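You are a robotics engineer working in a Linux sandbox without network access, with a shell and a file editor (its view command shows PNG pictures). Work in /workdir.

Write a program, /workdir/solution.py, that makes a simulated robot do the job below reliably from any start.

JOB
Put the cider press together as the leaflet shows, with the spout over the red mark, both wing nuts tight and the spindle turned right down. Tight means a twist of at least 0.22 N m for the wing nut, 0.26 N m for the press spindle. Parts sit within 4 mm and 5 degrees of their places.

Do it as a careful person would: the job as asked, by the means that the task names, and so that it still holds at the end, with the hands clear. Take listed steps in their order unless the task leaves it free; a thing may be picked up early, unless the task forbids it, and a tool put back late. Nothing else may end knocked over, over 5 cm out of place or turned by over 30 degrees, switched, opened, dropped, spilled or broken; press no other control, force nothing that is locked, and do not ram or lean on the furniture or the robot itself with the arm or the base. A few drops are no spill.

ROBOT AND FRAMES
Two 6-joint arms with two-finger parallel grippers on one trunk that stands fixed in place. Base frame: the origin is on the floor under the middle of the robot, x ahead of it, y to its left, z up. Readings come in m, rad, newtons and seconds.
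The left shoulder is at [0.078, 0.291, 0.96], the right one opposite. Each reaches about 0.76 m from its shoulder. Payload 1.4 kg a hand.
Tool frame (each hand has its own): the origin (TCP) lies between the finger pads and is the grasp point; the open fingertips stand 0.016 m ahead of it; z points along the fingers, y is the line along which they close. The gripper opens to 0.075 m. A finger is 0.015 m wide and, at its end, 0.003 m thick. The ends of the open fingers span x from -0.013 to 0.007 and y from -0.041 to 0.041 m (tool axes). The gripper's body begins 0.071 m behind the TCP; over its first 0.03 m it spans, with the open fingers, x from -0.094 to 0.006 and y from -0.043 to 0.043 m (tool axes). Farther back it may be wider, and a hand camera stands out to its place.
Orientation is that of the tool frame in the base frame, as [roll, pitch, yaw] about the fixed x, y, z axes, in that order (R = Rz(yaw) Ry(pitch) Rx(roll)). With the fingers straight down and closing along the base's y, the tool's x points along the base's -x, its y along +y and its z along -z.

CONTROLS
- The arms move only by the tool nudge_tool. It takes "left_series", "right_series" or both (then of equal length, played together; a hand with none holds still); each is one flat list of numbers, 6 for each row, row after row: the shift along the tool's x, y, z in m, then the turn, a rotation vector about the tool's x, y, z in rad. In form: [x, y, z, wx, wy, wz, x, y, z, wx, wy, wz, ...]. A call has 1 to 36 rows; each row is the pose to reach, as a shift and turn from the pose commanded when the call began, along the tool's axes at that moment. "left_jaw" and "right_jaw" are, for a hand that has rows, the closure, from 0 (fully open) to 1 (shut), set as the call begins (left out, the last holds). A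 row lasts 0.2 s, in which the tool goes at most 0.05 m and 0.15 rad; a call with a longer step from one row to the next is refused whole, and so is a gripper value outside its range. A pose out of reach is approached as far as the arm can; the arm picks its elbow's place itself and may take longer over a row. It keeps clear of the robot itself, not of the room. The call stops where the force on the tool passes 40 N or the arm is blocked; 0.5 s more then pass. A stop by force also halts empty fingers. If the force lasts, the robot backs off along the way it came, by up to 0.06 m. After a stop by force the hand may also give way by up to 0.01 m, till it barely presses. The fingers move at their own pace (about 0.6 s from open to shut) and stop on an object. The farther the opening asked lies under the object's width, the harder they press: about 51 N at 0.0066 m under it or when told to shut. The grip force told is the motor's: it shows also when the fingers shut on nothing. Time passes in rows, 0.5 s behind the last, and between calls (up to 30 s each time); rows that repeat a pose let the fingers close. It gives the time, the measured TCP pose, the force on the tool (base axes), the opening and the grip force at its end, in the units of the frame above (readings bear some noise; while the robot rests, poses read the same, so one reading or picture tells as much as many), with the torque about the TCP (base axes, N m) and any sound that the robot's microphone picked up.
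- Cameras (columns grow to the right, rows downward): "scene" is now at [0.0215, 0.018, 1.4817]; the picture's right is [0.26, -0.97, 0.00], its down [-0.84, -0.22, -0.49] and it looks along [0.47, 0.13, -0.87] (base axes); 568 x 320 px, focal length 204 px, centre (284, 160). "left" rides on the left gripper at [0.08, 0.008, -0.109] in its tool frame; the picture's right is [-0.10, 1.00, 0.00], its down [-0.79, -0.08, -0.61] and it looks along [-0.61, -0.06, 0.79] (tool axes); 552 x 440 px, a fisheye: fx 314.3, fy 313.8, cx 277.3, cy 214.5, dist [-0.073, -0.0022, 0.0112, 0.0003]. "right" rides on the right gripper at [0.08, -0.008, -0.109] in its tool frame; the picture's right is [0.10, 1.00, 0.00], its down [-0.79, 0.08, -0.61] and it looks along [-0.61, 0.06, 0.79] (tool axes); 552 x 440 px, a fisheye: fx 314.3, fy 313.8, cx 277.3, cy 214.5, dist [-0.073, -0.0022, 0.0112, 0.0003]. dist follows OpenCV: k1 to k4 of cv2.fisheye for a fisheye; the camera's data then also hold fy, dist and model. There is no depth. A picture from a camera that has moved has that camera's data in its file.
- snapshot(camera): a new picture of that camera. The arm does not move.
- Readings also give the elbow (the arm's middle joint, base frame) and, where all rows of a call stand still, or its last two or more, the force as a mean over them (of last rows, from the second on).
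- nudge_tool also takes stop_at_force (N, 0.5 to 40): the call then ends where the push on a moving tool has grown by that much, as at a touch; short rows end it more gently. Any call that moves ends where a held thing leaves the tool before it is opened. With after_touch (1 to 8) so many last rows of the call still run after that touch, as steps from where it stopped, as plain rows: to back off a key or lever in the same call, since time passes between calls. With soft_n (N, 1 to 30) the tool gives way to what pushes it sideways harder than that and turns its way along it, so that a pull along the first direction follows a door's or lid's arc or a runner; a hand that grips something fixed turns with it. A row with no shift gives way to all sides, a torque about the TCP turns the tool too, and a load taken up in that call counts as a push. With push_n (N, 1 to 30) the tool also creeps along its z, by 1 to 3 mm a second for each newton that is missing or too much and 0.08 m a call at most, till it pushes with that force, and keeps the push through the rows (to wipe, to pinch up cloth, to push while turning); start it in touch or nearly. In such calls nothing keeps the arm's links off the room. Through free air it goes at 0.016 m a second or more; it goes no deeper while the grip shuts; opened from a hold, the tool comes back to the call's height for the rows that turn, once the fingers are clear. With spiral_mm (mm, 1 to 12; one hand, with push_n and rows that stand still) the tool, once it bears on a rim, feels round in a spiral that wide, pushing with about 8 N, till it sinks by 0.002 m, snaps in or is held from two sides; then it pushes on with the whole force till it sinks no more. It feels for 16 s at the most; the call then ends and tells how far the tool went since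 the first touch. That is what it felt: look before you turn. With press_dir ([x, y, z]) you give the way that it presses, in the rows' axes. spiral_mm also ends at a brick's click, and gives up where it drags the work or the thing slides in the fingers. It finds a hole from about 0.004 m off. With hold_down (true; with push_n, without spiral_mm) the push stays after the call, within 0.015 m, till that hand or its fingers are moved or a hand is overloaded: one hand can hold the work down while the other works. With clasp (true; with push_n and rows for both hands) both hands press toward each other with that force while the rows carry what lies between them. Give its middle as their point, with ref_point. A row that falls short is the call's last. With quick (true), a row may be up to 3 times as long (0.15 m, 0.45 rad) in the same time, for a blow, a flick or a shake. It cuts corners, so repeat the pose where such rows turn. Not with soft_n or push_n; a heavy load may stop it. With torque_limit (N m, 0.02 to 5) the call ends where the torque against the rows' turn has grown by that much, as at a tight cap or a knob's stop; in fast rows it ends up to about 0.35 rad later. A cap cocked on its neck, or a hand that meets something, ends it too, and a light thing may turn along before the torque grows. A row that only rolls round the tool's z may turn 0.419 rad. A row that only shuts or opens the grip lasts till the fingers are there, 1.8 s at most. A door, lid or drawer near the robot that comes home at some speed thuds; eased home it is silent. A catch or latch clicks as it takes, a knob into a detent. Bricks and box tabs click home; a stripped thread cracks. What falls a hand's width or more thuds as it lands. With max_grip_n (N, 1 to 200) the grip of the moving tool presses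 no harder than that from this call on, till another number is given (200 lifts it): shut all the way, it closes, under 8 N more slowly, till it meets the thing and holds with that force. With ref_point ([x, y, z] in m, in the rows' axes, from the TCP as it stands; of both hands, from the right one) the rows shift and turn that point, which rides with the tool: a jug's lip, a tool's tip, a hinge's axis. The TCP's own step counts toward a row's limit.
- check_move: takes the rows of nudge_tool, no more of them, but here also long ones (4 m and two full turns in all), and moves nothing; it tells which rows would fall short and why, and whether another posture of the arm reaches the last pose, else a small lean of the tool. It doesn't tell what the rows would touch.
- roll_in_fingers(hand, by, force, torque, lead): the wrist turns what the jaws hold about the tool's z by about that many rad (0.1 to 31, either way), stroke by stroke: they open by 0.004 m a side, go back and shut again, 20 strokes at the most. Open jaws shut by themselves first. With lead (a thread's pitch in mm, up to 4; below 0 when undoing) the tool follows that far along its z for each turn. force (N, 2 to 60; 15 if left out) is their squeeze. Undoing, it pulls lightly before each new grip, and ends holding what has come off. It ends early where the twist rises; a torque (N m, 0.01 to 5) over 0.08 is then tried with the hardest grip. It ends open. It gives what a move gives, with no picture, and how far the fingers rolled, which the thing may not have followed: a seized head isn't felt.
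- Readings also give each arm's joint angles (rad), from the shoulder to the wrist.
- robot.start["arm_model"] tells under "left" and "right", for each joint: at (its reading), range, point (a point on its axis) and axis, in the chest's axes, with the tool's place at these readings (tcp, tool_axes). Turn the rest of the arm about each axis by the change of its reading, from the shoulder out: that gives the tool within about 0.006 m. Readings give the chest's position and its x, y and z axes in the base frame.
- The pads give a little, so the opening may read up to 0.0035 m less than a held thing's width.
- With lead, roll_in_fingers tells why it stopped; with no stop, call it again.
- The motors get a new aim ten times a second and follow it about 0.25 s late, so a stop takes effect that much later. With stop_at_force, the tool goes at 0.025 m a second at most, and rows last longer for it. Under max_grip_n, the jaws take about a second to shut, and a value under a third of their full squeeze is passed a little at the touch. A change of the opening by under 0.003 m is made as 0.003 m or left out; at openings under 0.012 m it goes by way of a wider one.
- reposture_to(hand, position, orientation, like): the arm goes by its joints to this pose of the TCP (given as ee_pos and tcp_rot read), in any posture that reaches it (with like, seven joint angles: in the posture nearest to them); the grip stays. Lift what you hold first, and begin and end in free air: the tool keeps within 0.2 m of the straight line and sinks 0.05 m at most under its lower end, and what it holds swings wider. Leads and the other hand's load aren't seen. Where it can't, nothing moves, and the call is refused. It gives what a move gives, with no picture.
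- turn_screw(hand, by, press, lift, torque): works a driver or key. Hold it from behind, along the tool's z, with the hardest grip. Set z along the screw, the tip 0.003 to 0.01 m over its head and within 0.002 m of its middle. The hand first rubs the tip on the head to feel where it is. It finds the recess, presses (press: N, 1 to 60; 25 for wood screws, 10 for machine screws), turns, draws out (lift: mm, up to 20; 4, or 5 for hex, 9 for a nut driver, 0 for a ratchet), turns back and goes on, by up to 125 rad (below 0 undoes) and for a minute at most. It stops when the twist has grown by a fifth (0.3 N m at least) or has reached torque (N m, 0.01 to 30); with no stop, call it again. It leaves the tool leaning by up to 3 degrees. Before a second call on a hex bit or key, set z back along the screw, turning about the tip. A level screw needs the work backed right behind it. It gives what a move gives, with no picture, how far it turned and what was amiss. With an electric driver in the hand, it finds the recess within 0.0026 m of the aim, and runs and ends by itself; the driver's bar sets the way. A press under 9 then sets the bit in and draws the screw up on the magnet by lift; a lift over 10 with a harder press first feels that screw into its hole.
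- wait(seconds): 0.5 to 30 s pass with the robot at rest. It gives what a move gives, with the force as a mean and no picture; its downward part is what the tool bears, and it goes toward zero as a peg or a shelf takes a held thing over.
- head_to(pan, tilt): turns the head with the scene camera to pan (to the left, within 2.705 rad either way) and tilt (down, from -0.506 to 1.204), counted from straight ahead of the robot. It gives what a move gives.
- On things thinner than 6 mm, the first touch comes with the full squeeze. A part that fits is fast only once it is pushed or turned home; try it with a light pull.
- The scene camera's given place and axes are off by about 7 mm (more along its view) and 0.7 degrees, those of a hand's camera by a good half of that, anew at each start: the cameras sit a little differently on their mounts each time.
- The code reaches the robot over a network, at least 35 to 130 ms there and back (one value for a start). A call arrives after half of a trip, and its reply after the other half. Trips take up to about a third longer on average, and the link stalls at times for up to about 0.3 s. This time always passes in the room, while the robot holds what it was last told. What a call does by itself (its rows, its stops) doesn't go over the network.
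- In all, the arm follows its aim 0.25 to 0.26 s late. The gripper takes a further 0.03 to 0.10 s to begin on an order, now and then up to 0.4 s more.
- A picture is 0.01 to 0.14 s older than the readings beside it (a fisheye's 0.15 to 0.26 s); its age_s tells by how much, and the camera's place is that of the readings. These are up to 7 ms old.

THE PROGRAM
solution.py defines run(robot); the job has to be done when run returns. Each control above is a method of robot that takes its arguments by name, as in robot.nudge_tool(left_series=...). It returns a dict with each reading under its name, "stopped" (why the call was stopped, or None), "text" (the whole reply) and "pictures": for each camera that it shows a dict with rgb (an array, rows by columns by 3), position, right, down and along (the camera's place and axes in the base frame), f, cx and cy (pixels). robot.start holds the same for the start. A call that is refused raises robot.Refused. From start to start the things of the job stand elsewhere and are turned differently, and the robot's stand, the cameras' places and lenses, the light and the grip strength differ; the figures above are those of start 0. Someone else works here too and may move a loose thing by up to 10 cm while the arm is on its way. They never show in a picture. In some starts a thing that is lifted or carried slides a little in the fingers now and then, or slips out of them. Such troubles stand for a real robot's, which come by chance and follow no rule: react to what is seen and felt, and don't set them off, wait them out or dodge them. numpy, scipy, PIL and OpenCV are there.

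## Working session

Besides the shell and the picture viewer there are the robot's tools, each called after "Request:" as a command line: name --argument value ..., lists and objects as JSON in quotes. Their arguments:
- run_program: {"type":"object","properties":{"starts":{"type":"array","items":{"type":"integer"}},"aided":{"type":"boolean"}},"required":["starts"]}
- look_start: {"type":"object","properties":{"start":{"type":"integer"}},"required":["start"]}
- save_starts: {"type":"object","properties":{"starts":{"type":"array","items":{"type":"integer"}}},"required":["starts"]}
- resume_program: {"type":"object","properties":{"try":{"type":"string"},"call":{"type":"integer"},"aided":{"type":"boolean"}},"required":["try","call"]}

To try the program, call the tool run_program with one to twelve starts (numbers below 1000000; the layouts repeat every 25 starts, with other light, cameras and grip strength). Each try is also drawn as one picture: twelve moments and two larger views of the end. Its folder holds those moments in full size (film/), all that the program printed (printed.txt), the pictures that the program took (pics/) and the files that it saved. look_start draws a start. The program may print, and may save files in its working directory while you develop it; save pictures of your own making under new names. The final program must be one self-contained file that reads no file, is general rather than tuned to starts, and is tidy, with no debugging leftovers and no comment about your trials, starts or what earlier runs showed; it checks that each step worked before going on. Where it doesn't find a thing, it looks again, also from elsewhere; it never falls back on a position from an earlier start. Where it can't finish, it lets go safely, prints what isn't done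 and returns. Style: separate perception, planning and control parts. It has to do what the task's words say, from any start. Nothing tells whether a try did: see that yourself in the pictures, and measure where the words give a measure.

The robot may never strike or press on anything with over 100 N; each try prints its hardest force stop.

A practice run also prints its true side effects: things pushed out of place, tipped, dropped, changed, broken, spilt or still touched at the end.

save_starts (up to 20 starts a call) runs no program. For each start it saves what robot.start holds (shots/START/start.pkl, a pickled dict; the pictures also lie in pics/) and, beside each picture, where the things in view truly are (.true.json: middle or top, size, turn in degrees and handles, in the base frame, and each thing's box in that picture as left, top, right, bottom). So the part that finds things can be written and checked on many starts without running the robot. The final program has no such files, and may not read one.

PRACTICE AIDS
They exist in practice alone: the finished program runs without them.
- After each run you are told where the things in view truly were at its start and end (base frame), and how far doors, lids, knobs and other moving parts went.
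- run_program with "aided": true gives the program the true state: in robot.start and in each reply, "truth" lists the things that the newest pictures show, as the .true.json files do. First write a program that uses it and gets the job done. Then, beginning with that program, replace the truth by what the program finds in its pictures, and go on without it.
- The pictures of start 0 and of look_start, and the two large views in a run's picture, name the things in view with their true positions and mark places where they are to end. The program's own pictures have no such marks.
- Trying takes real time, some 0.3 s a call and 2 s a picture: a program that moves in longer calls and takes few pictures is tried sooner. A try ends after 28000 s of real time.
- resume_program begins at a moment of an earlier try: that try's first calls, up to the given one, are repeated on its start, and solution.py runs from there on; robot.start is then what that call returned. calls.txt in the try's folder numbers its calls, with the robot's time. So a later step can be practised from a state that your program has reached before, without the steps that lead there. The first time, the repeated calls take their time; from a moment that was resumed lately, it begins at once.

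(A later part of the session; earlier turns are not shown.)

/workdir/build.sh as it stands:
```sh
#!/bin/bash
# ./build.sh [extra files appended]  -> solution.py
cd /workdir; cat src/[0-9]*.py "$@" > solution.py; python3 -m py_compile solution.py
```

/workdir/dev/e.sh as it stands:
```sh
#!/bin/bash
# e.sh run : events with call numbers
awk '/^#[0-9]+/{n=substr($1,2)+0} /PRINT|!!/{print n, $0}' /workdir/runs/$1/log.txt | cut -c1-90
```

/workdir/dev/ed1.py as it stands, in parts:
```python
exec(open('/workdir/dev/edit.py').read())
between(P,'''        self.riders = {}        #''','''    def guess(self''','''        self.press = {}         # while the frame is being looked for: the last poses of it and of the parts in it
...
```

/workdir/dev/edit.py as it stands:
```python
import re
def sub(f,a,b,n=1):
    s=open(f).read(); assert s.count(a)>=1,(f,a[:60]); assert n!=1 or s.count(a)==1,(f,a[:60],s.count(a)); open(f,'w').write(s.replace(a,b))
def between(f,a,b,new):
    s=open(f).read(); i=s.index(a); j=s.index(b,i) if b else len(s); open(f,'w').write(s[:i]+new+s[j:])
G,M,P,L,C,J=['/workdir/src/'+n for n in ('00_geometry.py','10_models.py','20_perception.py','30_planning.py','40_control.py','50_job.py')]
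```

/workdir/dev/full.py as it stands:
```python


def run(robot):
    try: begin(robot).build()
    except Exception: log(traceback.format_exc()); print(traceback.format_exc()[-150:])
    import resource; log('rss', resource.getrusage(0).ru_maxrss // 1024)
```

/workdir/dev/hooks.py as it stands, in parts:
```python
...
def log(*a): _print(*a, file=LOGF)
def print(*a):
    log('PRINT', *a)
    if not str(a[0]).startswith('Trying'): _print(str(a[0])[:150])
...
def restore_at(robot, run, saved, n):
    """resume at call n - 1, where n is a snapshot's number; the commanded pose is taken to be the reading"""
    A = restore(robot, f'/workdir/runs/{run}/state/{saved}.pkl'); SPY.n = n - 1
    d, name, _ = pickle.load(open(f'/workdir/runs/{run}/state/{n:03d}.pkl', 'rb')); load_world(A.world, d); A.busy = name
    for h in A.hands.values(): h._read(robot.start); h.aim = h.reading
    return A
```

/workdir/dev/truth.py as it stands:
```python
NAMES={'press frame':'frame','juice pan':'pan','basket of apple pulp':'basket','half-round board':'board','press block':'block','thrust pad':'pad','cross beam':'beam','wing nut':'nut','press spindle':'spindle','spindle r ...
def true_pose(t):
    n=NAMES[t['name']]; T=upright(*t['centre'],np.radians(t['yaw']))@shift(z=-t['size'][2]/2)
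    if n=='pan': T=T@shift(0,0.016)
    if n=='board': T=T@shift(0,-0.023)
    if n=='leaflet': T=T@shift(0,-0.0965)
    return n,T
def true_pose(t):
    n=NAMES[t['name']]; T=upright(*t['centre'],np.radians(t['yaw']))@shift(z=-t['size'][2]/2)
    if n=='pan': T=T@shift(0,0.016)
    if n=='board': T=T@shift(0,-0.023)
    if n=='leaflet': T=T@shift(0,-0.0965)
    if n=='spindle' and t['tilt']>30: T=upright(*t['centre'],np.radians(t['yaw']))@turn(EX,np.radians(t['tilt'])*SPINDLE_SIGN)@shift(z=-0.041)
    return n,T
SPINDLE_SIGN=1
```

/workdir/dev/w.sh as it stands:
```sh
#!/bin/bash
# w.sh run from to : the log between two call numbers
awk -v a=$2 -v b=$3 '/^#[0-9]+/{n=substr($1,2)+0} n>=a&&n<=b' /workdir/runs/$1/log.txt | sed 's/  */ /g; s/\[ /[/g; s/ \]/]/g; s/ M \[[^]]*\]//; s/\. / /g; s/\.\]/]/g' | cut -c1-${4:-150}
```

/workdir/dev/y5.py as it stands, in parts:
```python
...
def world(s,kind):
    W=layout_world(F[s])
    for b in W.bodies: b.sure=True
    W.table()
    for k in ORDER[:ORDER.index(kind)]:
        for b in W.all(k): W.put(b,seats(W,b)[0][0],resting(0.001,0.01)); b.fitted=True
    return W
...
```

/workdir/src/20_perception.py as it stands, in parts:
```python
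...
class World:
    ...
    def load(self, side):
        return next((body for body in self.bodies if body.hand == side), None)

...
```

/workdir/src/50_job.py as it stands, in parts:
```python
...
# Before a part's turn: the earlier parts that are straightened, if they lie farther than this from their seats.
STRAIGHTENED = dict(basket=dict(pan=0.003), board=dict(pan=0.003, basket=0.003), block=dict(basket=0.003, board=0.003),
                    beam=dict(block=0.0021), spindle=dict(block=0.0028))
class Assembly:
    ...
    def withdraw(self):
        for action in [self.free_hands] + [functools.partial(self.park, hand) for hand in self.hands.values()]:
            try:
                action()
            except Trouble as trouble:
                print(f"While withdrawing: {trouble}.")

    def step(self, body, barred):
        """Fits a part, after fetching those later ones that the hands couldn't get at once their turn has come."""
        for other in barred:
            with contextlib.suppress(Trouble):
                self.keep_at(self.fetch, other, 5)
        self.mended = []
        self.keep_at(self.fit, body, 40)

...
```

```bash
cd /workdir && dev/w.sh 041_start293 168 205 170 | grep -v "^#"; echo;  dev/w.sh 041_start293 255 290 170| grep -v "^#"; echo; dev/w.sh 041_start314 82 88 170; dev/w.sh 041_start314 155 195 170| grep -v "^#"; echo; dev/w.sh 041_start294 688 696 170
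```

```text
 see#169 fra0.62 lea0.79 pan0.61 bas0.57 bea0.81 res0.86 boa0.84 boa*0.66(2.1mm,4.1) blo0.84 pad0.81 nut0.44 0.6s
 see#173 fra0.61 lea0.74 pan0.62 bas0.57 bea0.81 res0.85 boa0.86 boa*0.64(1.0mm,0.2) blo0.88 pad0.79 nut0.50 0.4s
> line_up [-0.3 -0.3 105.8] yaw 180 tilt 0.1 
 see#178 fra0.60 lea0.83 pan0.63 bas0.57 bea0.81 res0.86 boa0.74 boa0.70(3.7mm,5.6) blo0.87 pad0.82 nut0.57 1.0s
> let_go board [-0.3 1.6 105.2] yaw 180 tilt 5.8 TRUE [0 1 102] yaw 0 tilt 0 
 see#180 fra0.71(1.0mm,0.0) lea0.65 pan0.62 bas0.59 bea0.92 res0.89 boa0.65 boa0.67 spi0.46 0.4s
> inspect board [0.1 0.5 105.3] yaw 180 tilt 5.4 TRUE [0 -1 102] yaw 179 tilt 0 
> sits board False 
> transfer board l w12 lean 23 final True 
 see#183 fra0.61 lea0.86 pan0.54 bas0.53 bea0.84 res0.91 boa0.58 boa0.50 blo0.81 spi0.43 nut0.51 0.6s
 see#186 fra0.52 lea0.78 pan0.55 bas0.46 res0.86 boa0.65 boa0.48 spi0.40 0.5s
 see#191 fra0.63 lea0.85 pan0.60 bas0.55 bea0.79 res0.92 boa0.67 boa*0.59(0.9mm,1.1) blo0.81 spi0.43 0.5s
 see#193 fra0.62 lea0.83 pan0.57 bas0.56 bea0.87 res0.89 boa0.62 boa*0.64(1.4mm,0.3) blo0.78 spi0.48 pad0.88 0.8s
 see#196 fra0.59 lea0.83 pan0.60 bas0.56 bea0.62 res0.91 boa0.54 boa*0.64(3.9mm,2.2) blo0.78 spi0.46 0.5s
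 see#200 fra0.58 lea0.81 pan0.58 bas0.52 bea0.87 res0.91 boa0.48 boa*0.70(1.8mm,0.6) blo0.74 spi0.45 0.6s
 see#202 fra0.59 lea0.82 pan0.58 bas0.51 bea0.83 res0.91 boa0.61 boa*0.65(0.8mm,0.1) blo0.70 spi0.48 pad0.78 0.4s
> line_up [0.2 -0.6 122.3] yaw 180 tilt 0.3 
 see#204 fra0.53 lea0.87 pan0.52 bas0.48 bea0.84 res0.91 boa0.50 boa*0.65(2.1mm,1.1) blo0.73 spi0.42 0.4s
> enters False [-0.8 0.4 115] yaw -180 tilt 1.7 
 see#206 fra0.58 lea0.83 pan0.54 bas0.55 bea0.89 res0.89 boa0.71 boa*0.67(1.2mm,0.4) blo0.66 spi0.49 pad0.73 1.0s

 see#258 fra0.60 lea0.68 pan0.66 bas0.57 bea0.78 res0.86 boa0.84 boa0.75 blo*0.78(1.9mm,0.2) pad0.81 nut0.42 0.4s
 see#260 fra0.59 lea0.71 pan0.65 bas0.59 bea0.81 res0.88 boa0.87 boa0.71 blo*0.77(0.5mm,0.0) pad0.82 nut0.49 0.5s
> line_up [0.1 -0.5 137.7] yaw -2 tilt 0.2 
 see#265 fra0.62 lea0.66 pan0.64 bas0.59 bea0.79 res0.91 boa0.74 boa0.72 blo0.77(3.1mm,2.0) spi0.78 pad0.82 nut0.47 0.9s
> let_go block [-2.3 3.1 134.4] yaw -4 tilt 0.1 TRUE [-2 3 134] yaw 176 tilt 0 
 see#267 fra0.71 pan0.83 bas0.54 boa0.72 boa0.76 blo0.73 0.5s
> inspect block [-2.2 2.4 134.5] yaw -4 tilt 0.1 TRUE [-2 3 134] yaw 176 tilt 0 
> sits block False 
> transfer block l w44 lean 15 final True 
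 see#270 fra0.58 lea0.56 pan0.67 bas0.51 bea0.77 res0.88 boa0.76 boa0.73 blo0.67 spi0.41 pad0.83 nut0.52 0.6s
 see#273 fra0.55 lea0.67 pan0.62 bas0.50 bea0.80 boa0.68 boa0.68 blo0.64 spi0.56 pad0.80 nut0.57 0.5s
 see#278 fra0.59 lea0.87(1.7mm,0.0) pan0.64 bas0.53(1.1mm,0.0) bea0.79 res0.89 boa0.54(3.4mm,0.8) boa0.73 blo*0.64(1.3mm,0.3) spi0.51 pad0.83 nut0.52(1.1mm,0.3) 1.6s
 see#280 fra0.60 lea0.92 pan0.65 bas0.50 bea0.79 res0.88 boa0.57 boa0.73 blo*0.67(0.8mm,0.0) spi0.59 pad0.83 nut0.51 0.7s
 see#284 fra0.59 lea0.83 pan0.67 bas0.52 bea0.79 boa0.50 boa0.72 blo*0.65(0.3mm,0.1) spi0.58 pad0.83 nut0.55 0.4s
 see#288 fra0.57 lea0.80 pan0.66 bas0.51 bea0.79 boa0.50 boa0.70 blo*0.68(0.5mm,0.1) spi0.51 pad0.82 nut0.55 0.4s
> line_up [0.2 0 138.9] yaw -2 tilt 0.6 

#83 160s l n13 [-76.9 72.2 -77.5] [-2.2 -12.9 68.3] {'jaw': 0.0} F [5 -3 3] w 75.0 
 see#84 fra0.70 lea0.55(1.6mm,0.1) pan0.69 bas0.57 bea0.79 res0.88 boa0.81 boa0.79 blo0.87 spi0.64 pad0.70 nut0.50 nut0.59 0.5s
> inspect basket [-1.5 0.6 30] yaw 126 tilt 0.1 TRUE [-1 1 30] yaw 15 tilt 0 
> sits basket True 
== saved fit3 call 84
> keep_at basket done at 160s real 261 cpu 49 
> straighten basket False [-1.5 0.6 30] yaw 126 tilt 0.1 TRUE [-1 1 30] yaw 15 tilt 0 
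> transfer board r w12 lean 23 final True 
#85 166s l n26 [240.8 -255.3 -215.2] [-33.9 18.8 -159] {'jaw': 0.0} F [0 1 -1] w 75.0 
#86 170s r n14 [138.8 327.4 222.7] [-9.6 -8.8 -26.3] {'jaw': 0.63} F [-2 0 2] w 27.6 
 see#87 lea0.83 boa0.08 blo0.90 nut0.65 1.8s
PRINT Trying again: the board isn't where it should be.
#88 174s r n9 [-93.8 1.9 -231.1] [-10.5 6 -31] F [-1 1 -4] w 27.6 
 see#156 fra0.56 pan0.60 bas0.50 res0.93 boa*0.51(0.5mm,1.6) 0.4s
> enters True [-0.1 2.7 111.5] yaw 180 tilt 1.6 
 see#159 fra0.55 pan0.59 bas0.50 res0.94 boa*0.56(2.1mm,3.1) 0.5s
 see#161 fra0.54 pan0.61 bas0.52 res0.93 boa*0.61(1.9mm,2.6) 0.5s
 see#165 fra0.57 pan0.56 bas0.48 res0.91 boa*0.57(1.3mm,3.2) 0.4s
> line_up [-1.1 1.4 104.5] yaw 180 tilt 3.2 
 see#170 fra0.55 pan0.64 bas0.53 res0.94 boa0.73 0.8s
> let_go board [-2.3 3.8 102.3] yaw -180 tilt 0.2 TRUE [-3 2 102] yaw -179 tilt 0 
 see#172 fra0.62 pan0.56 bas0.53 bea0.90 res0.81 boa0.71(1.2mm,0.2) boa0.71 0.4s
> inspect board [-2.3 2.7 102.4] yaw -180 tilt 0.2 TRUE [-3 2 102] yaw -179 tilt 0 
> sits board False 
> transfer board l w12 lean 0 final True 
 see#175 fra0.68 lea0.78 pan0.63 bas0.56 bea0.86 res0.79 boa0.65 blo0.89 pad0.79 nut0.59 nut0.52 0.6s
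 see#179 fra0.77 lea0.84 pan0.61 bas0.57 bea0.86 res0.83 boa0.57 blo0.90 pad0.81 nut0.61 nut0.54 0.4s
 see#183 fra0.78 lea0.89 pan0.64 bas0.58 bea0.88 boa*0.72(0.8mm,0.7) blo0.88 pad0.76 nut0.59 nut0.55 0.4s
 see#185 fra0.78 lea0.89 pan0.60 bas0.57 bea0.87 boa*0.72(0.2mm,0.1) blo0.88 pad0.78 nut0.58 nut0.54 0.6s
 see#189 fra0.75 lea0.93 pan0.61 bas0.58 bea0.87 boa*0.64(0.5mm,0.1) blo0.88 pad0.78 nut0.63 nut0.52 0.3s
> line_up [-1.1 0.5 123.5] yaw 180 tilt 0.2 
 see#191 fra0.75 lea0.92 pan0.61 bas0.57 bea0.88 boa*0.67(1.4mm,0.8) blo0.89 pad0.80 nut0.59 nut0.57 0.4s
> enters True [-1.4 0.3 111.5] yaw 180 tilt 0.9 
 see#193 fra0.72 lea0.92 pan0.61 bas0.62 bea0.86 boa*0.68(0.2mm,0.1) blo0.88 pad0.82 nut0.57 nut0.55 0.3s
> line_up [-1 0.3 104.4] yaw 180 tilt 0.2 

#688 1388s l n8 [-46.4 55.5 -83.9] [-15.6 -16.1 29.8] {'jaw': 0.0} F [-9 4 -3] w 74.6 
 see#689 fra0.67 lea0.80(1.9mm,0.1) pan0.64 bas0.57 bea0.89 res0.93(1.5mm,0.1) boa0.70 blo0.74 spi0.52(1.2mm,0.4) nut0.77 0.2s
> search #689 left FLPBBRBBBSPNN [60 20 109] 
== saved survey689 call 689
> survey done at 1388s real 1546 cpu 195 
> straighten block False [-2 -1.3 134.5] yaw 1 tilt 0.1 TRUE [-2 -1 134] yaw -178 tilt 0 
> transfer spindle NONE 
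> haul spindle r w9 lean 46 c2.9 hop [-65 -108.8 0] 9.2 (5s)
#690 1400s l n28 [99.3 -435.3 -289.4] [-27.2 35.5 -168] {'jaw': 0.0} F [2 4 3] w 74.6 
#691 1407s r n31 [298 707.1 178.7] [-32.8 -70.4 -157.6] {'jaw': 0.7} F [-9 -7 2] w 22.6 
 see#692 fra0.39 res0.79(2.0mm,0.1) spi0.43(2.4mm,0.7) 0.9s
#693 1410s r n4 [1.5 13.7 9.7] [-0 -0.1 0.5] F [4 4 0] w 22.6 
#694 1411s r n4 [1.6 11.4 9.8] [0.1 -0.1 -0.1] F [4 4 3] w 22.6 
!! haul: the right hand met something
PRINT Trying again: the right hand met something.
#695 1412s r n1 [0 0 0] [0 0 0] {'jaw': 0.7} F [2 2 4] w 22.6 
#696 1413s r n6 [0.2 -8.8 -41.1] [1.1 0 -0.2] F [8 7 -2] w 22.6 
```

```bash
cd /workdir && grep -l restore_at dev/*.py; sed -n 86,90p runs/041_start289/calls.txt; cat > dev/r5.py <<'E'


def run(robot):
    try:
        A = restore_at(robot, '041_start289', 'survey73', 88)
        A.step(A.world['basket'], [])
        A.step(A.world['board'], [])
        A.withdraw()
    except Exception: log(traceback.format_exc()); print(traceback.format_exc()[-350:])
E
./build.sh dev/hooks.py dev/r5.py
```

```text
dev/ex16.py
dev/hooks.py
86 184.3 s nudge_tool
87 187.5 s nudge_tool
88 187.7 s snapshot
89 193.2 s nudge_tool
90 193.3 s snapshot
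```

Request:
resume_program --try "041_start289" --call 87 --aided true

```text
start 289: the program ran to its end; ended at 430 s after 100 calls; force stops 0; side effects: none; picture: runs/042_start289/film.png
truly, at the start (base frame, m): press frame middle [0.327, 0.153, 0.844], turned 4.0 degrees; juice pan middle [0.416, 0.515, 0.752], turned -47.0 degrees; basket of apple pulp middle [0.542, 0.27, 0.785], turned -1.0 degrees; half-round board middle [0.193, -0.206, 0.756], turned 16.0 degrees; half-round board middle [0.46, -0.258, 0.756], turned 157.0 degrees; press block middle [0.504, -0.042, 0.751], turned 88.0 degrees; thrust pad middle [0.307, 0.02, 0.751], turned 170.0 degrees; cross beam middle [0.292, -0.084, 0.749], turned 2.0 degrees; wing nut middle [0.308, -0.139, 0.75], turned 25.0 degrees; wing nut middle [0.421, -0.144, 0.75], turned 22.0 degrees; press spindle middle [0.535, 0.036, 0.781], turned -2.0 degrees; spindle rest middle [0.525, 0.091, 0.757], turned -76.0 degrees
truly, at the end (base frame, m): press frame middle [0.327, 0.153, 0.844], turned 4.0 degrees; juice pan middle [0.329, 0.14, 0.778], turned 7.0 degrees; basket of apple pulp middle [0.327, 0.154, 0.815], turned -23.0 degrees; half-round board middle [0.193, -0.206, 0.756], turned 16.0 degrees; half-round board middle [0.328, 0.13, 0.858], turned -176.0 degrees; press block middle [0.504, -0.042, 0.751], turned 88.0 degrees; thrust pad middle [0.307, 0.02, 0.751], turned 170.0 degrees; cross beam middle [0.292, -0.084, 0.749], turned 2.0 degrees; wing nut middle [0.308, -0.139, 0.75], turned 25.0 degrees; wing nut middle [0.421, -0.144, 0.75], turned 22.0 degrees; press spindle middle [0.535, 0.036, 0.781], turned -2.0 degrees
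```

```bash
cd /workdir && dev/w.sh 042_start289 0 400 150 | grep -v "^#\| see#"; grep -o '"name": "juice pan"[^}]*' $(ls runs/042_start289/pics/*.true.json | tail -1) | cut -c1-300; python3 - <<'E'
import json,glob
f=sorted(glob.glob('/workdir/runs/042_start289/pics/*.true.json'))
for t in json.load(open(f[-1]))['things'] if f else []:
    if t['name'] in('juice pan','press frame','basket of apple pulp'): print(t)
E
```

```text
> inspect frame [0 0 0] yaw -0 tilt 0.0 TRUE [0 0 0] yaw -0 tilt 0 
> search_press basket False 
> search #92 left FLP.BRBBBSPNN [51 3 109] (2s)
> search #94 left FLP.BRBBBSPNN [28 -8 104] (2s)
> search #96 left FLP.BRBBBSPNN [36 30 105] (2s)
> search #98 left FLP.BRBBBSPNN [17 2 106] (2s)
> search #100 left FLP.BRBBBSPNN [31 4 106] (2s)
> search #103 right FLP.BRBBBSPNN [33 -22 115] (9s)
> search #105 right FLP.BRBBBSPNN [49 -13 113] (11s)
> search #107 right FLPbBRBBBSPNN [20 7 114] (12s)
> search #109 right FLPbBRBBBSPNN [27 14 117] (9s)
> search #112 left FLPBBRBBBSPNN [25 23 102] (7s)
== saved survey112 call 112
> survey done at 299s real 201 cpu 68 
> inspect pan [0.3 2.4 26.2] yaw 2 tilt 0.1 TRUE [0 3 26] yaw 3 tilt 0 
> straighten pan False [0.3 2.4 26.2] yaw 2 tilt 0.1 TRUE [0 3 26] yaw 3 tilt 0 
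> transfer basket l w7 lean 4 final True 
> line_up [-0.1 0.7 40.4] yaw 36 tilt 0.3 
> enters True [-1.3 1.4 32.8] yaw 36 tilt 0.4 
> line_up [0.1 -0.1 32.1] yaw 36 tilt 0.3 
> let_go basket [0.4 0.1 29.9] yaw 36 tilt 0.2 TRUE [0 1 30] yaw -27 tilt 0 
> inspect basket [0.5 0.8 29.9] yaw 36 tilt 0.2 TRUE [0 1 30] yaw -27 tilt 0 
> sits basket True 
== saved fit3 call 148
> keep_at basket done at 362s real 258 cpu 81 
> inspect pan [0.5 3.5 26.2] yaw 3 tilt 0.1 TRUE [0 3 26] yaw 3 tilt 0 
> handle pan NONE 
> straighten pan False [0.5 3.5 26.2] yaw 3 tilt 0.1 TRUE [0 3 26] yaw 3 tilt 0 
> straighten basket False [0.1 0.8 29.9] yaw 36 tilt 0.2 TRUE [0 1 30] yaw -27 tilt 0 
> transfer board r w12 lean 23 final True 
> line_up [-0.9 0.1 120.7] yaw 180 tilt 0.2 
> enters True [-1.4 -0.5 108.6] yaw 180 tilt 0.7 
> line_up [0.1 0.5 102.6] yaw 180 tilt 0.3 
> let_go board [0.3 0.6 102.1] yaw -180 tilt 0.2 TRUE [-1 0 102] yaw -180 tilt 0 
> inspect board [-0.3 0.7 102.1] yaw -180 tilt 0.2 TRUE [-1 0 102] yaw -180 tilt 0 
> sits board True 
== saved fit6 call 186
> keep_at board done at 424s real 317 cpu 92 ls: cannot access 'runs/042_start289/pics/*.true.json': No such file or directory
```

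```bash
cd /workdir && python3 - <<'E'
exec(open('dev/edit.py').read())
sub(J,'''STRAIGHTENED = dict(basket=dict(pan=0.003), board=dict(pan=0.003, basket=0.003), block=dict(basket=0.003, board=0.003),''','''STRAIGHTENED = dict(basket=dict(pan=0.003), board=dict(basket=0.003), block=dict(basket=0.003, board=0.003),''')
E
awk 'length>120{print FILENAME": "FNR}' src/*.py; rm -rf runs/034_*/pics runs/036_*/pics; cp -r src old/src_043; ./build.sh dev/hooks.py dev/full.py
```

```text
(no output)
```

Request:
run_program --starts '[300,302,303,304,305,306,307,308,309,310]' --aided true

```text
start 300: the program ran to its end; ended at 1847 s after 847 calls; force stops 0; side effects: none; picture: runs/043_start300/film.png
truly, at the start (base frame, m): press frame middle [0.294, 0.11, 0.844], turned 180.0 degrees; juice pan middle [0.302, 0.341, 0.752], turned -8.0 degrees; basket of apple pulp middle [0.606, 0.355, 0.785], turned 15.0 degrees; half-round board middle [0.253, -0.183, 0.756], turned 44.0 degrees; half-round board middle [0.461, -0.299, 0.756], turned 180.0 degrees; press block middle [0.474, -0.029, 0.751], turned -5.0 degrees; thrust pad middle [0.49, -0.231, 0.751], turned -33.0 degrees; cross beam middle [0.308, -0.029, 0.749], turned -9.0 degrees; wing nut middle [0.341, -0.313, 0.75], turned -33.0 degrees; wing nut middle [0.382, -0.246, 0.75], turned 178.0 degrees; press spindle middle [0.541, 0.179, 0.787], turned -96.0 degrees; leaflet middle [0.702, -0.044, 0.873], turned -89.0 degrees; spindle rest middle [0.541, 0.179, 0.757], turned -96.0 degrees
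truly, at the end (base frame, m): press frame middle [0.294, 0.11, 0.844], turned 180.0 degrees; juice pan middle [0.293, 0.125, 0.778], turned 179.0 degrees; basket of apple pulp middle [0.293, 0.11, 0.815], turned -29.0 degrees; half-round board middle [0.294, 0.085, 0.858], turned 180.0 degrees; half-round board middle [0.293, 0.134, 0.858], turned -2.0 degrees; press block middle [0.292, 0.11, 0.885], turned 1.0 degrees; thrust pad middle [0.291, 0.11, 0.901], turned -25.0 degrees; cross beam middle [0.294, 0.11, 0.931], turned 180.0 degrees; wing nut middle [0.192, 0.11, 0.95], turned 27.0 degrees; wing nut middle [0.396, 0.109, 0.95], turned 113.0 degrees; press spindle middle [0.294, 0.11, 0.954], turned 145.0 degrees
The press is put together, and both nuts and the spindle are tight.

start 302: the program ran to its end; ended at 1871 s after 989 calls; force stops 0; side effects: none; picture: runs/043_start302/film.png
truly, at the start (base frame, m): press frame middle [0.491, 0.094, 0.844], turned -89.0 degrees; juice pan middle [0.496, 0.402, 0.752], turned 65.0 degrees; basket of apple pulp middle [0.707, 0.341, 0.785], turned 64.0 degrees; half-round board middle [0.576, -0.415, 0.756], turned -162.0 degrees; half-round board middle [0.637, -0.27, 0.756], turned -81.0 degrees; press block middle [0.345, -0.016, 0.751], turned -20.0 degrees; thrust pad middle [0.341, -0.187, 0.751], turned -163.0 degrees; cross beam middle [0.52, -0.111, 0.749], turned 8.0 degrees; wing nut middle [0.345, -0.119, 0.75], turned 148.0 degrees; wing nut middle [0.402, -0.205, 0.75], turned 152.0 degrees; press spindle middle [0.699, 0.064, 0.751], turned 45.0 degrees; spindle rest middle [0.658, 0.017, 0.757], turned -89.0 degrees
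truly, at the end (base frame, m): press frame middle [0.491, 0.094, 0.844], turned -89.0 degrees; juice pan middle [0.476, 0.094, 0.778], turned -90.0 degrees; basket of apple pulp middle [0.49, 0.095, 0.815], turned 57.0 degrees; half-round board middle [0.515, 0.097, 0.858], turned -89.0 degrees; half-round board middle [0.466, 0.094, 0.858], turned 91.0 degrees; press block middle [0.49, 0.096, 0.885], turned 92.0 degrees; thrust pad middle [0.491, 0.095, 0.901], turned -104.0 degrees; cross beam middle [0.49, 0.094, 0.931], turned -89.0 degrees; wing nut middle [0.49, 0.196, 0.95], turned -74.0 degrees; wing nut middle [0.493, -0.008, 0.95], turned 165.0 degrees; press spindle middle [0.49, 0.094, 0.954], turned -54.0 degrees
The press is put together, and both nuts and the spindle are tight.

start 303: the program ran to its end; ended at 1778 s after 331 calls; force stops 0; side effects: none; picture: runs/043_start303/film.png
truly, at the start (base frame, m): press frame middle [0.404, 0.216, 0.844], turned 85.0 degrees; juice pan middle [0.445, 0.586, 0.752], turned 155.0 degrees; basket of apple pulp middle [0.61, 0.364, 0.785], turned -138.0 degrees; half-round board middle [0.376, -0.088, 0.756], turned 162.0 degrees; half-round board middle [0.532, -0.127, 0.756], turned -85.0 degrees; press block middle [0.622, -0.12, 0.751], turned -3.0 degrees; thrust pad middle [0.296, -0.203, 0.751], turned -98.0 degrees; cross beam middle [0.372, -0.002, 0.749], turned -2.0 degrees; wing nut middle [0.289, -0.071, 0.75], turned -58.0 degrees; wing nut middle [0.384, -0.188, 0.75], turned -177.0 degrees; press spindle middle [0.626, 0.11, 0.751], turned 176.0 degrees
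truly, at the end (base frame, m): press frame middle [0.404, 0.216, 0.844], turned 85.0 degrees; juice pan middle [0.419, 0.213, 0.778], turned 83.0 degrees; basket of apple pulp middle [0.619, 0.217, 0.796], turned -83.0 degrees; half-round board middle [0.376, -0.088, 0.756], turned 162.0 degrees; half-round board middle [0.532, -0.127, 0.756], turned -85.0 degrees; press block middle [0.622, -0.12, 0.751], turned -3.0 degrees; thrust pad middle [0.296, -0.203, 0.751], turned -98.0 degrees; cross beam middle [0.372, -0.002, 0.749], turned -2.0 degrees; wing nut middle [0.289, -0.071, 0.75], turned -58.0 degrees; wing nut middle [0.384, -0.188, 0.75], turned -177.0 degrees; press spindle middle [0.626, 0.11, 0.751], turned 176.0 degrees
Giving up: the basket didn't get into its place. Not done: basket, board, board, block, pad, beam, nut, nut, spindle.

start 304: the program ran to its end; ended at 1620 s after 834 calls; force stops 0; side effects: none; picture: runs/043_start304/film.png
truly, at the start (base frame, m): press frame middle [0.407, 0.243, 0.844], turned -93.0 degrees; juice pan middle [0.382, 0.564, 0.752], turned 142.0 degrees; basket of apple pulp middle [0.688, 0.294, 0.785], turned -148.0 degrees; half-round board middle [0.276, -0.068, 0.756], turned -132.0 degrees; half-round board middle [0.388, -0.028, 0.756], turned -91.0 degrees; press block middle [0.562, -0.062, 0.751], turned 94.0 degrees; thrust pad middle [0.407, -0.24, 0.751], turned -95.0 degrees; cross beam middle [0.402, 0.056, 0.749], turned 178.0 degrees; wing nut middle [0.449, -0.041, 0.75], turned 64.0 degrees; wing nut middle [0.473, -0.146, 0.75], turned -112.0 degrees; press spindle middle [0.594, 0.15, 0.781], turned 125.0 degrees; spindle rest middle [0.558, 0.185,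 0.757], turned -96.0 degrees
truly, at the end (base frame, m): press frame middle [0.407, 0.243, 0.844], turned -93.0 degrees; juice pan middle [0.393, 0.244, 0.778], turned -92.0 degrees; basket of apple pulp middle [0.407, 0.244, 0.815], turned -155.0 degrees; half-round board middle [0.383, 0.245, 0.858], turned 84.0 degrees; half-round board middle [0.432, 0.242, 0.858], turned -94.0 degrees; press block middle [0.407, 0.245, 0.885], turned 88.0 degrees; thrust pad middle [0.408, 0.244, 0.901], turned -94.0 degrees; cross beam middle [0.407, 0.242, 0.931], turned -93.0 degrees; wing nut middle [0.402, 0.141, 0.95], turned 69.0 degrees; wing nut middle [0.412, 0.345, 0.95], turned -79.0 degrees; press spindle middle [0.407, 0.242, 0.954], turned 6.0 degrees
The press is put together, and both nuts and the spindle are tight.

start 305: the program ran to its end; ended at 870 s after 341 calls; force stops 0; side effects: none; picture: runs/043_start305/film.png
truly, at the start (base frame, m): press frame middle [0.4, 0.097, 0.844], turned -4.0 degrees; juice pan middle [0.39, 0.39, 0.752], turned -133.0 degrees; basket of apple pulp middle [0.645, 0.229, 0.785], turned -106.0 degrees; half-round board middle [0.603, -0.206, 0.756], turned 119.0 degrees; half-round board middle [0.505, -0.186, 0.756], turned -105.0 degrees; press block middle [0.316, -0.142, 0.751], turned -51.0 degrees; thrust pad middle [0.345, -0.052, 0.751], turned 50.0 degrees; cross beam middle [0.515, -0.077, 0.749], turned -2.0 degrees; wing nut middle [0.418, -0.215, 0.75], turned -144.0 degrees; wing nut middle [0.357, -0.288, 0.75], turned -158.0 degrees; press spindle middle [0.631, 0.084, 0.751], turned 63.0 degrees; spindle rest middle [0.599, 0.015, 0.757], turned -98.0 degrees
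truly, at the end (base frame, m): press frame middle [0.413, 0.101, 0.844], turned 3.0 degrees; juice pan middle [0.407, 0.083, 0.781], turned -4.0 degrees; basket of apple pulp middle [0.645, 0.229, 0.785], turned -106.0 degrees; half-round board middle [0.603, -0.206, 0.756], turned 119.0 degrees; half-round board middle [0.505, -0.186, 0.756], turned -105.0 degrees; press block middle [0.316, -0.142, 0.751], turned -51.0 degrees; thrust pad middle [0.345, -0.052, 0.751], turned 50.0 degrees; cross beam middle [0.515, -0.077, 0.749], turned -2.0 degrees; wing nut middle [0.418, -0.215, 0.75], turned -144.0 degrees; wing nut middle [0.357, -0.288, 0.75], turned -158.0 degrees; press spindle middle [0.631, 0.084, 0.751], turned 63.0 degrees
Giving up: the pan didn't get into its place. Not done: pan, basket, board, board, block, pad, beam, nut, nut, spindle.

start 306: the program ran to its end; ended at 1617 s after 780 calls; force stops 0; side effects: none; picture: runs/043_start306/film.png
truly, at the start (base frame, m): press frame middle [0.391, 0.208, 0.844], turned 84.0 degrees; juice pan middle [0.384, 0.537, 0.752], turned -162.0 degrees; basket of apple pulp middle [0.654, 0.39, 0.785], turned -25.0 degrees; half-round board middle [0.29, -0.163, 0.756], turned -64.0 degrees; half-round board middle [0.503, -0.045, 0.756], turned 10.0 degrees; press block middle [0.395, -0.226, 0.751], turned -45.0 degrees; thrust pad middle [0.487, -0.196, 0.751], turned -28.0 degrees; cross beam middle [0.394, 0.032, 0.749], turned 1.0 degrees; wing nut middle [0.578, -0.269, 0.75], turned 32.0 degrees; wing nut middle [0.386, -0.066, 0.75], turned -171.0 degrees; press spindle middle [0.606, 0.22, 0.781], turned -96.0 degrees
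truly, at the end (base frame, m): press frame middle [0.391, 0.208, 0.844], turned 84.0 degrees; juice pan middle [0.407, 0.206, 0.778], turned 84.0 degrees; basket of apple pulp middle [0.392, 0.206, 0.815], turned -11.0 degrees; half-round board middle [0.415, 0.205, 0.858], turned -97.0 degrees; half-round board middle [0.367, 0.209, 0.858], turned 83.0 degrees; press block middle [0.391, 0.209, 0.885], turned -95.0 degrees; thrust pad middle [0.391, 0.207, 0.901], turned 34.0 degrees; cross beam middle [0.392, 0.209, 0.931], turned 84.0 degrees; wing nut middle [0.402, 0.31, 0.95], turned -85.0 degrees; wing nut middle [0.381, 0.107, 0.95], turned -112.0 degrees; press spindle middle [0.392, 0.209, 0.954], turned 120.0 degrees
The press is put together, and both nuts and the spindle are tight.

start 307: the program ran to its end; ended at 1646 s after 798 calls; force stops 0; side effects: none; picture: runs/043_start307/film.png
truly, at the start (base frame, m): press frame middle [0.399, 0.202, 0.844], turned -90.0 degrees; juice pan middle [0.295, 0.47, 0.752], turned -164.0 degrees; basket of apple pulp middle [0.502, 0.472, 0.785], turned 79.0 degrees; half-round board middle [0.328, -0.089, 0.756], turned -93.0 degrees; half-round board middle [0.55, -0.105, 0.756], turned -175.0 degrees; press block middle [0.425, -0.052, 0.751], turned -67.0 degrees; thrust pad middle [0.448, 0.046, 0.751], turned 0.0 degrees; cross beam middle [0.249, -0.056, 0.749], turned 80.0 degrees; wing nut middle [0.281, -0.226, 0.75], turned -115.0 degrees; wing nut middle [0.488, -0.258, 0.75], turned 119.0 degrees; press spindle middle [0.619, 0.063, 0.751], turned -12.0 degrees; spindle rest middle [0.558, 0.115, 0.757], turned -90.0 degrees
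truly, at the end (base frame, m): press frame middle [0.398, 0.202, 0.844], turned -90.0 degrees; juice pan middle [0.384, 0.202, 0.778], turned -90.0 degrees; basket of apple pulp middle [0.398, 0.202, 0.815], turned 89.0 degrees; half-round board middle [0.422, 0.203, 0.858], turned -91.0 degrees; half-round board middle [0.374, 0.201, 0.858], turned 90.0 degrees; press block middle [0.396, 0.204, 0.885], turned -88.0 degrees; thrust pad middle [0.397, 0.203, 0.901], turned 5.0 degrees; cross beam middle [0.398, 0.203, 0.931], turned 90.0 degrees; wing nut middle [0.398, 0.1, 0.95], turned -154.0 degrees; wing nut middle [0.399, 0.304, 0.95], turned 87.0 degrees; press spindle middle [0.398, 0.203, 0.954], turned -64.0 degrees
The press is put together, and both nuts and the spindle are tight.

start 308: the program ran to its end; ended at 1619 s after 810 calls; force stops 0; side effects: none; picture: runs/043_start308/film.png
truly, at the start (base frame, m): press frame middle [0.374, 0.202, 0.844], turned -99.0 degrees; juice pan middle [0.322, 0.472, 0.752], turned 105.0 degrees; basket of apple pulp middle [0.548, 0.482, 0.785], turned 59.0 degrees; half-round board middle [0.262, -0.13, 0.756], turned -50.0 degrees; half-round board middle [0.559, -0.231, 0.756], turned -105.0 degrees; press block middle [0.391, -0.094, 0.751], turned 112.0 degrees; thrust pad middle [0.479, -0.129, 0.751], turned 23.0 degrees; cross beam middle [0.433, 0.023, 0.749], turned -2.0 degrees; wing nut middle [0.357, -0.27, 0.75], turned -152.0 degrees; wing nut middle [0.488, -0.2, 0.75], turned -121.0 degrees; press spindle middle [0.608, 0.009, 0.751], turned -113.0 degrees; spindle rest middle [0.558, 0.115, 0.757], turned -90.0 degrees
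truly, at the end (base frame, m): press frame middle [0.373, 0.201, 0.844], turned -99.0 degrees; juice pan middle [0.358, 0.203, 0.778], turned -99.0 degrees; basket of apple pulp middle [0.373, 0.202, 0.815], turned -3.0 degrees; half-round board middle [0.396, 0.199, 0.858], turned -100.0 degrees; half-round board middle [0.349, 0.204, 0.858], turned 81.0 degrees; press block middle [0.372, 0.201, 0.885], turned -97.0 degrees; thrust pad middle [0.373, 0.201, 0.901], turned 24.0 degrees; cross beam middle [0.373, 0.202, 0.931], turned -99.0 degrees; wing nut middle [0.358, 0.1, 0.95], turned -25.0 degrees; wing nut middle [0.388, 0.302, 0.95], turned 93.0 degrees; press spindle middle [0.373, 0.202, 0.954], turned -57.0 degrees
The press is put together, and both nuts and the spindle are tight.

start 309: the program ran to its end; ended at 1513 s after 716 calls; force stops 0; side effects: none; picture: runs/043_start309/film.png
truly, at the start (base frame, m): press frame middle [0.386, 0.227, 0.844], turned -86.0 degrees; juice pan middle [0.404, 0.579, 0.752], turned -143.0 degrees; basket of apple pulp middle [0.639, 0.429, 0.785], turned -125.0 degrees; half-round board middle [0.27, -0.171, 0.756], turned -107.0 degrees; half-round board middle [0.432, -0.1, 0.756], turned -167.0 degrees; press block middle [0.589, -0.065, 0.751], turned -178.0 degrees; thrust pad middle [0.247, -0.006, 0.751], turned -142.0 degrees; cross beam middle [0.416, 0.007, 0.749], turned 4.0 degrees; wing nut middle [0.477, -0.267, 0.75], turned 103.0 degrees; wing nut middle [0.329, -0.081, 0.75], turned -110.0 degrees; press spindle middle [0.596, 0.034, 0.751], turned 78.0 degrees; spindle rest middle [0.558, 0.115, 0.757], turned -90.0 degrees
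truly, at the end (base frame, m): press frame middle [0.386, 0.227, 0.844], turned -86.0 degrees; juice pan middle [0.369, 0.226, 0.778], turned -86.0 degrees; basket of apple pulp middle [0.386, 0.227, 0.815], turned -109.0 degrees; half-round board middle [0.409, 0.23, 0.858], turned -86.0 degrees; half-round board middle [0.362, 0.224, 0.858], turned 94.0 degrees; press block middle [0.386, 0.228, 0.885], turned -85.0 degrees; thrust pad middle [0.386, 0.227, 0.901], turned -131.0 degrees; cross beam middle [0.385, 0.228, 0.931], turned 94.0 degrees; wing nut middle [0.393, 0.126, 0.95], turned 169.0 degrees; wing nut middle [0.379, 0.329, 0.95], turned 173.0 degrees; press spindle middle [0.385, 0.228, 0.954], turned 25.0 degrees
The press is put together, and both nuts and the spindle are tight.

start 310: the program ran to its end; ended at 1804 s after 914 calls; force stops 0; side effects: none; picture: runs/043_start310/film.png
truly, at the start (base frame, m): press frame middle [0.455, 0.195, 0.844], turned -90.0 degrees; juice pan middle [0.419, 0.463, 0.752], turned 119.0 degrees; basket of apple pulp middle [0.663, 0.314, 0.785], turned -61.0 degrees; half-round board middle [0.319, -0.073, 0.756], turned -149.0 degrees; half-round board middle [0.308, 0.091, 0.756], turned -113.0 degrees; press block middle [0.471, -0.086, 0.751], turned -106.0 degrees; thrust pad middle [0.481, -0.268, 0.751], turned -72.0 degrees; cross beam middle [0.554, 0.033, 0.749], turned 177.0 degrees; wing nut middle [0.332, -0.24, 0.75], turned 76.0 degrees; wing nut middle [0.527, -0.161, 0.75], turned -57.0 degrees; press spindle middle [0.655, -0.05, 0.751], turned 97.0 degrees; spindle rest middle [0.608, 0.115, 0.757], turned -90.0 degrees
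truly, at the end (base frame, m): press frame middle [0.455, 0.195, 0.844], turned -90.0 degrees; juice pan middle [0.44, 0.195, 0.778], turned -90.0 degrees; basket of apple pulp middle [0.455, 0.193, 0.815], turned -50.0 degrees; half-round board middle [0.431, 0.193, 0.858], turned 89.0 degrees; half-round board middle [0.479, 0.194, 0.858], turned -91.0 degrees; press block middle [0.454, 0.195, 0.885], turned -88.0 degrees; thrust pad middle [0.454, 0.194, 0.901], turned -22.0 degrees; cross beam middle [0.455, 0.195, 0.931], turned 90.0 degrees; wing nut middle [0.455, 0.093, 0.95], turned -91.0 degrees; wing nut middle [0.455, 0.297, 0.95], turned -75.0 degrees; press spindle middle [0.455, 0.195, 0.954], turned -16.0 degrees
The press is put together, and both nuts and the spindle are tight.
```

```bash
cd /workdir; for s in 303 305; do echo == $s; dev/e.sh 043_start$s; done; for s in 300 302 304 306 307 308 309 310; do echo == $s; dev/e.sh 043_start$s | grep Trying; awk '/^#[0-9]+/{n=substr($1,2)+0} /sits .* False|straighten .* True/{print n, $0}' runs/043_start$s/log.txt | cut -c1-100; done
```

```text
== 303
62 PRINT Trying again: the basket slipped out of the fingers.
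70 PRINT Trying again: no hand gets at the basket.
77 PRINT Trying again: no hand gets at the basket.
84 PRINT Trying again: no hand gets at the basket.
91 PRINT Trying again: no hand gets at the basket.
98 PRINT Trying again: no hand gets at the basket.
105 PRINT Trying again: no hand gets at the basket.
114 PRINT Trying again: no hand gets at the basket.
119 PRINT Trying again: no hand gets at the basket.
126 PRINT Trying again: no hand gets at the basket.
133 PRINT Trying again: no hand gets at the basket.
140 PRINT Trying again: no hand gets at the basket.
145 PRINT Trying again: no hand gets at the basket.
158 PRINT Trying again: no hand gets at the basket.
163 PRINT Trying again: no hand gets at the basket.
168 PRINT Trying again: no hand gets at the basket.
179 PRINT Trying again: no hand gets at the basket.
186 PRINT Trying again: no hand gets at the basket.
191 PRINT Trying again: no hand gets at the basket.
196 PRINT Trying again: no hand gets at the basket.
203 PRINT Trying again: no hand gets at the basket.
211 PRINT Trying again: no hand gets at the basket.
218 PRINT Trying again: no hand gets at the basket.
225 PRINT Trying again: no hand gets at the basket.
232 PRINT Trying again: no hand gets at the basket.
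237 PRINT Trying again: no hand gets at the basket.
242 PRINT Trying again: no hand gets at the basket.
247 PRINT Trying again: no hand gets at the basket.
254 PRINT Trying again: no hand gets at the basket.
259 PRINT Trying again: no hand gets at the basket.
266 PRINT Trying again: no hand gets at the basket.
271 PRINT Trying again: no hand gets at the basket.
284 PRINT Trying again: no hand gets at the basket.
289 PRINT Trying again: no hand gets at the basket.
294 PRINT Trying again: no hand gets at the basket.
305 PRINT Trying again: no hand gets at the basket.
314 PRINT Trying again: no hand gets at the basket.
319 PRINT Trying again: no hand gets at the basket.
324 PRINT Trying again: no hand gets at the basket.
329 PRINT Trying again: no hand gets at the basket.
329 !! keep_at: the basket didn't get into its place
329 PRINT Giving up: the basket didn't get into its place. Not done: basket, board, board,
== 305
77 !! let_go: the pan isn't where it should be
77 PRINT Trying again: the pan isn't where it should be.
127 !! survey: not found: frame
127 PRINT Trying again: not found: frame.
179 !! survey: not found: frame
179 PRINT Trying again: not found: frame.
231 !! survey: not found: frame
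231 PRINT Trying again: not found: frame.
285 !! survey: not found: frame
285 PRINT Trying again: not found: frame.
339 !! survey: not found: frame
339 PRINT Trying again: not found: frame.
339 !! keep_at: the pan didn't get into its place
339 PRINT Giving up: the pan didn't get into its place. Not done: pan, basket, board, boar
== 300
340 PRINT Trying again: the nut doesn't go in as it is held.
177 > sits board False 
287 > straighten block True [  1.2   0.7 133.7] yaw 177 tilt 0.2 TRUE [  1   1 134] yaw 177 tilt 0 
== 302
79 PRINT Trying again: the basket isn't where it should be.
== 304
73 > sits pan False 
240 > sits block False 
327 > straighten block True [ -0.8   1.8 134.3] yaw 178 tilt 0.1 TRUE [ -1   2 134] yaw 178 tilt 0 
359 > straighten block True [ -0.8   0.3 134.4] yaw 177 tilt 0.2 TRUE [ -1   0 134] yaw 178 tilt 0 
== 306
285 PRINT Trying again: the beam isn't where it should be.
606 PRINT Trying again: the spindle isn't where it should be.
62 > sits pan False 
== 307
194 > sits block False 
== 308
== 309
== 310
278 PRINT Trying again: the beam slipped out of the fingers.
727 PRINT Trying again: the spindle slipped out of the fingers.
```

```bash
cd /workdir && dev/w.sh 043_start305 20 130 170 | grep -v "^#"
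```

```text
 see#22 fra0.59 lea0.84 pan0.60 bas0.61 bea0.63 res0.80 boa0.75 boa0.62 spi0.49 0.2s
> search #22 left FLPBBRBBBSPNN [29 55 104] 
 see#24 fra0.61(5.3mm,0.1) lea0.91(1.5mm,0.0) bea0.88 res0.81 boa0.78 boa0.80 blo0.87 pad0.68 nut0.53 nut0.54 0.9s
> search #24 left FLPBBRBBBSPNN [27 -4 110] 
== saved survey24 call 24
> survey done at 67s real 114 cpu 22 
> transfer pan l w3 lean 38 final True 
 see#26 fra0.58 pan0.52 bas0.65 bea0.57 res0.54 boa0.47 spi0.52 1.7s
 see#29 fra0.46 pan0.51 bas0.62 res0.76 boa0.55 spi0.59 0.6s
 see#33 fra0.56(2.7mm,0.2) pan*0.51(2.5mm,0.4) bas0.62 res0.53 blo0.67 spi0.72(4.5mm,4.1) 1.8s
 see#35 fra0.47(2.0mm,0.7) lea0.93(4.2mm,0.0) pan*0.50(8.1mm,6.6) bas0.61(1.4mm,0.0) bea0.92(1.1mm,0.2) res0.88(2.3mm,0.1) spi0.54(3.8mm,0.3) 2.5s
 see#39 fra0.45 lea0.84 pan*0.48(2.4mm,0.4) bas0.68 bea0.92 res0.86 spi0.40 0.4s
 see#43 fra0.41(4.4mm,1.4) lea0.97(2.3mm,0.3) pan*0.47(2.6mm,0.7) bas0.61 bea0.84(2.2mm,0.3) res0.88(2.8mm,0.4) spi0.45 1.2s
 see#47 fra0.42(2.6mm,1.4) lea0.98 pan*0.49(1.5mm,0.3) bas0.61 bea0.94 res0.86(1.2mm,0.3) spi0.51 1.2s
 see#51 fra0.29 lea0.97 pan*0.48(0.3mm,0.1) bas0.62 res0.84 spi0.47 1.1s
> line_up [0.8 0.1 37] yaw 0 tilt 0.3 
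 see#53 fra0.23 lea0.97 pan*0.49(0.6mm,0.1) bas0.61 res0.83 spi0.48 1.4s
> enters True [2.5 0.4 29.1] yaw 0 tilt 0.7 
 see#57 fra0.27 lea0.97 pan*0.50(1.0mm,0.5) bas0.63 res0.83 spi0.41 1.6s
 see#61 fra0.26 lea0.95 pan*0.51(1.3mm,1.0) bas0.65 res0.82 spi0.39 1.4s
 see#65 fra0.21 lea0.95 pan*0.51(1.5mm,0.9) bas0.61 res0.83 spi0.41 1.5s
 see#69 fra0.25 lea0.97 pan*0.50(0.9mm,0.3) bas0.63 res0.82 spi0.45 1.6s
 see#73 fra0.23 lea0.96 pan*0.51(1.4mm,0.3) bas0.61 res0.83 spi0.44 1.5s
> line_up [2 -1.2 28.6] yaw 0 tilt 0.3 
 see#78 fra0.48(4.0mm,3.8) lea0.97 pan0.32(4.0mm,3.8) bas0.60 res0.87 spi0.51 2.6s
!! let_go: the pan isn't where it should be
PRINT Trying again: the pan isn't where it should be.
 see#81 lea0.85(2.2mm,0.3) bea0.79 res0.84(2.4mm,0.2) boa0.84 boa0.78(1.2mm,0.0) blo0.69 spi0.53(3.2mm,0.7) pad0.73 0.7s
> search #81 left .L.BBRBBBSPNN [42 13 112] 
 see#83 lea0.57 bas0.62 bea0.76 res0.65 boa0.81 boa0.75 spi0.59 pad0.78 nut0.58 0.2s
> search #83 left .L.BBRBBBSPNN [31 26 108] 
 see#85 lea0.95 bas0.61 bea0.85 boa0.78 boa0.77 blo0.86 spi0.54 pad0.65 nut0.60 nut0.52 0.3s
> search #85 left .L.BBRBBBSPNN [27 -1 112] 
 see#87 lea0.92(2.2mm,0.1) bas0.58 res0.68(1.1mm,0.1) spi0.54 pad0.97 0.5s
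> search #87 left .L.BBRBBBSPNN [42 23 112] 
 see#89 lea0.86(2.0mm,0.5) bea0.93 res0.88 boa0.79 boa0.71 spi0.48 pad0.70 nut0.46 nut0.49 0.2s
> search #89 left .L.BBRBBBSPNN [40 5 119] 
 see#91 lea0.86 bas0.58 bea0.73 res0.80 boa0.81 boa0.74 blo0.88 spi0.33 pad0.73 nut0.54 nut0.56 0.8s
> search #91 left .L.BBRBBBSPNN [29 16 112] 
 see#93 bas0.60 0.1s
> search #93 left .L.BBRBBBSPNN [27 56 114] 
 see#95 lea0.83 bas0.63 bea0.88 res0.86 boa0.86 blo0.81 spi0.45 pad0.76 nut0.54 nut0.51 0.2s
> search #95 left .L.BBRBBBSPNN [18 15 108] 
 see#97 lea0.86 bea0.81 res0.83 boa0.72 boa0.76 spi0.52 pad0.74 nut0.50 nut0.53 0.2s
> search #97 left .L.BBRBBBSPNN [53 14 111] 
 see#99 bas0.60 bea0.91 0.1s
> search #99 left .L.BBRBBBSPNN [49 42 113] 
 see#101 bas0.51 spi0.27 0.4s
> search #101 left .L.BBRBBBSPNN [57 30 116] 
 see#103 boa0.77 boa0.83 blo0.65 pad0.65 nut0.59 nut0.59 0.1s
> search #103 left .L.BBRBBBSPNN [23 -18 111] 
 see#105 lea0.74 bas0.57 bea0.91 res0.86 boa0.85 boa0.78 spi0.50 pad0.72 0.2s
> search #105 left fLPBBRBBBSPNN [33 -9 110] 
 see#107 fra0.80 pan0.66(6.7mm,6.9) bas0.63 0.3s
> search #107 left fLPBBRBBBSPNN [40 15 101] 
 see#109 fra0.66 lea0.89 pan0.54 bas0.61 bea0.70 res0.90 spi0.57 0.2s
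> search #109 left fLPBBRBBBSPNN [29 6 104] 
 see#111 fra0.65 pan0.43 bas0.61 0.2s
> search #111 left fLPBBRBBBSPNN [40 27 103] 
 see#113 fra0.70 lea0.94 pan0.51 bas0.60 bea0.78 res0.82 spi0.61 0.1s
> search #113 left fLPBBRBBBSPNN [22 24 106] 
 see#115 fra0.59 lea0.88 pan0.48 bas0.58 bea0.75 res0.84 boa0.77 boa0.69 blo0.87 spi0.53 pad0.75 0.3s
> search #115 left .L.BBRBBBSPNN [36 20 120] 
 see#117 0.0s
> search #117 left .L.BBRBBBSPNN [19 44 107] 
 see#119 0.0s
> search #119 left .L.BBRBBBSPNN [40 57 112] 
 see#122 lea0.60 bea0.85 boa0.82 boa0.78 blo0.75 pad0.74 nut0.60 nut0.64 0.1s
> search #122 right .L.BBRBBBSPNN [27 -35 112] 
 see#124 lea0.45 bas0.61 bea0.90 res0.86 boa0.79 boa0.78 blo0.72 spi0.46 pad0.65 nut0.68 nut0.53 0.2s
> search #124 right .L.BBRBBBSPNN [38 -21 113] 
 see#126 lea0.75 bea0.82 res0.78 boa0.80 boa0.75 blo0.85 pad0.98 nut0.61 nut0.59 0.1s
> search #126 right .L.BBRBBBSPNN [30 -46 114] 
 see#128 lea0.35 bas0.63 bea0.93 res0.85 boa0.80 blo0.80 spi0.42 pad0.62 nut0.57 nut0.55 0.2s
> search #128 right .L.BBRBBBSPNN [42 -10 118] 
!! survey: not found: frame
PRINT Trying again: not found: frame.
 see#130 lea0.72 bas0.74 bea0.85 res0.86 boa0.82 blo0.72 spi0.55 pad0.66 nut0.69 nut0.61 0.2s
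> search #130 right .L.BBRBBBSPNN [28 -17 109] 
```

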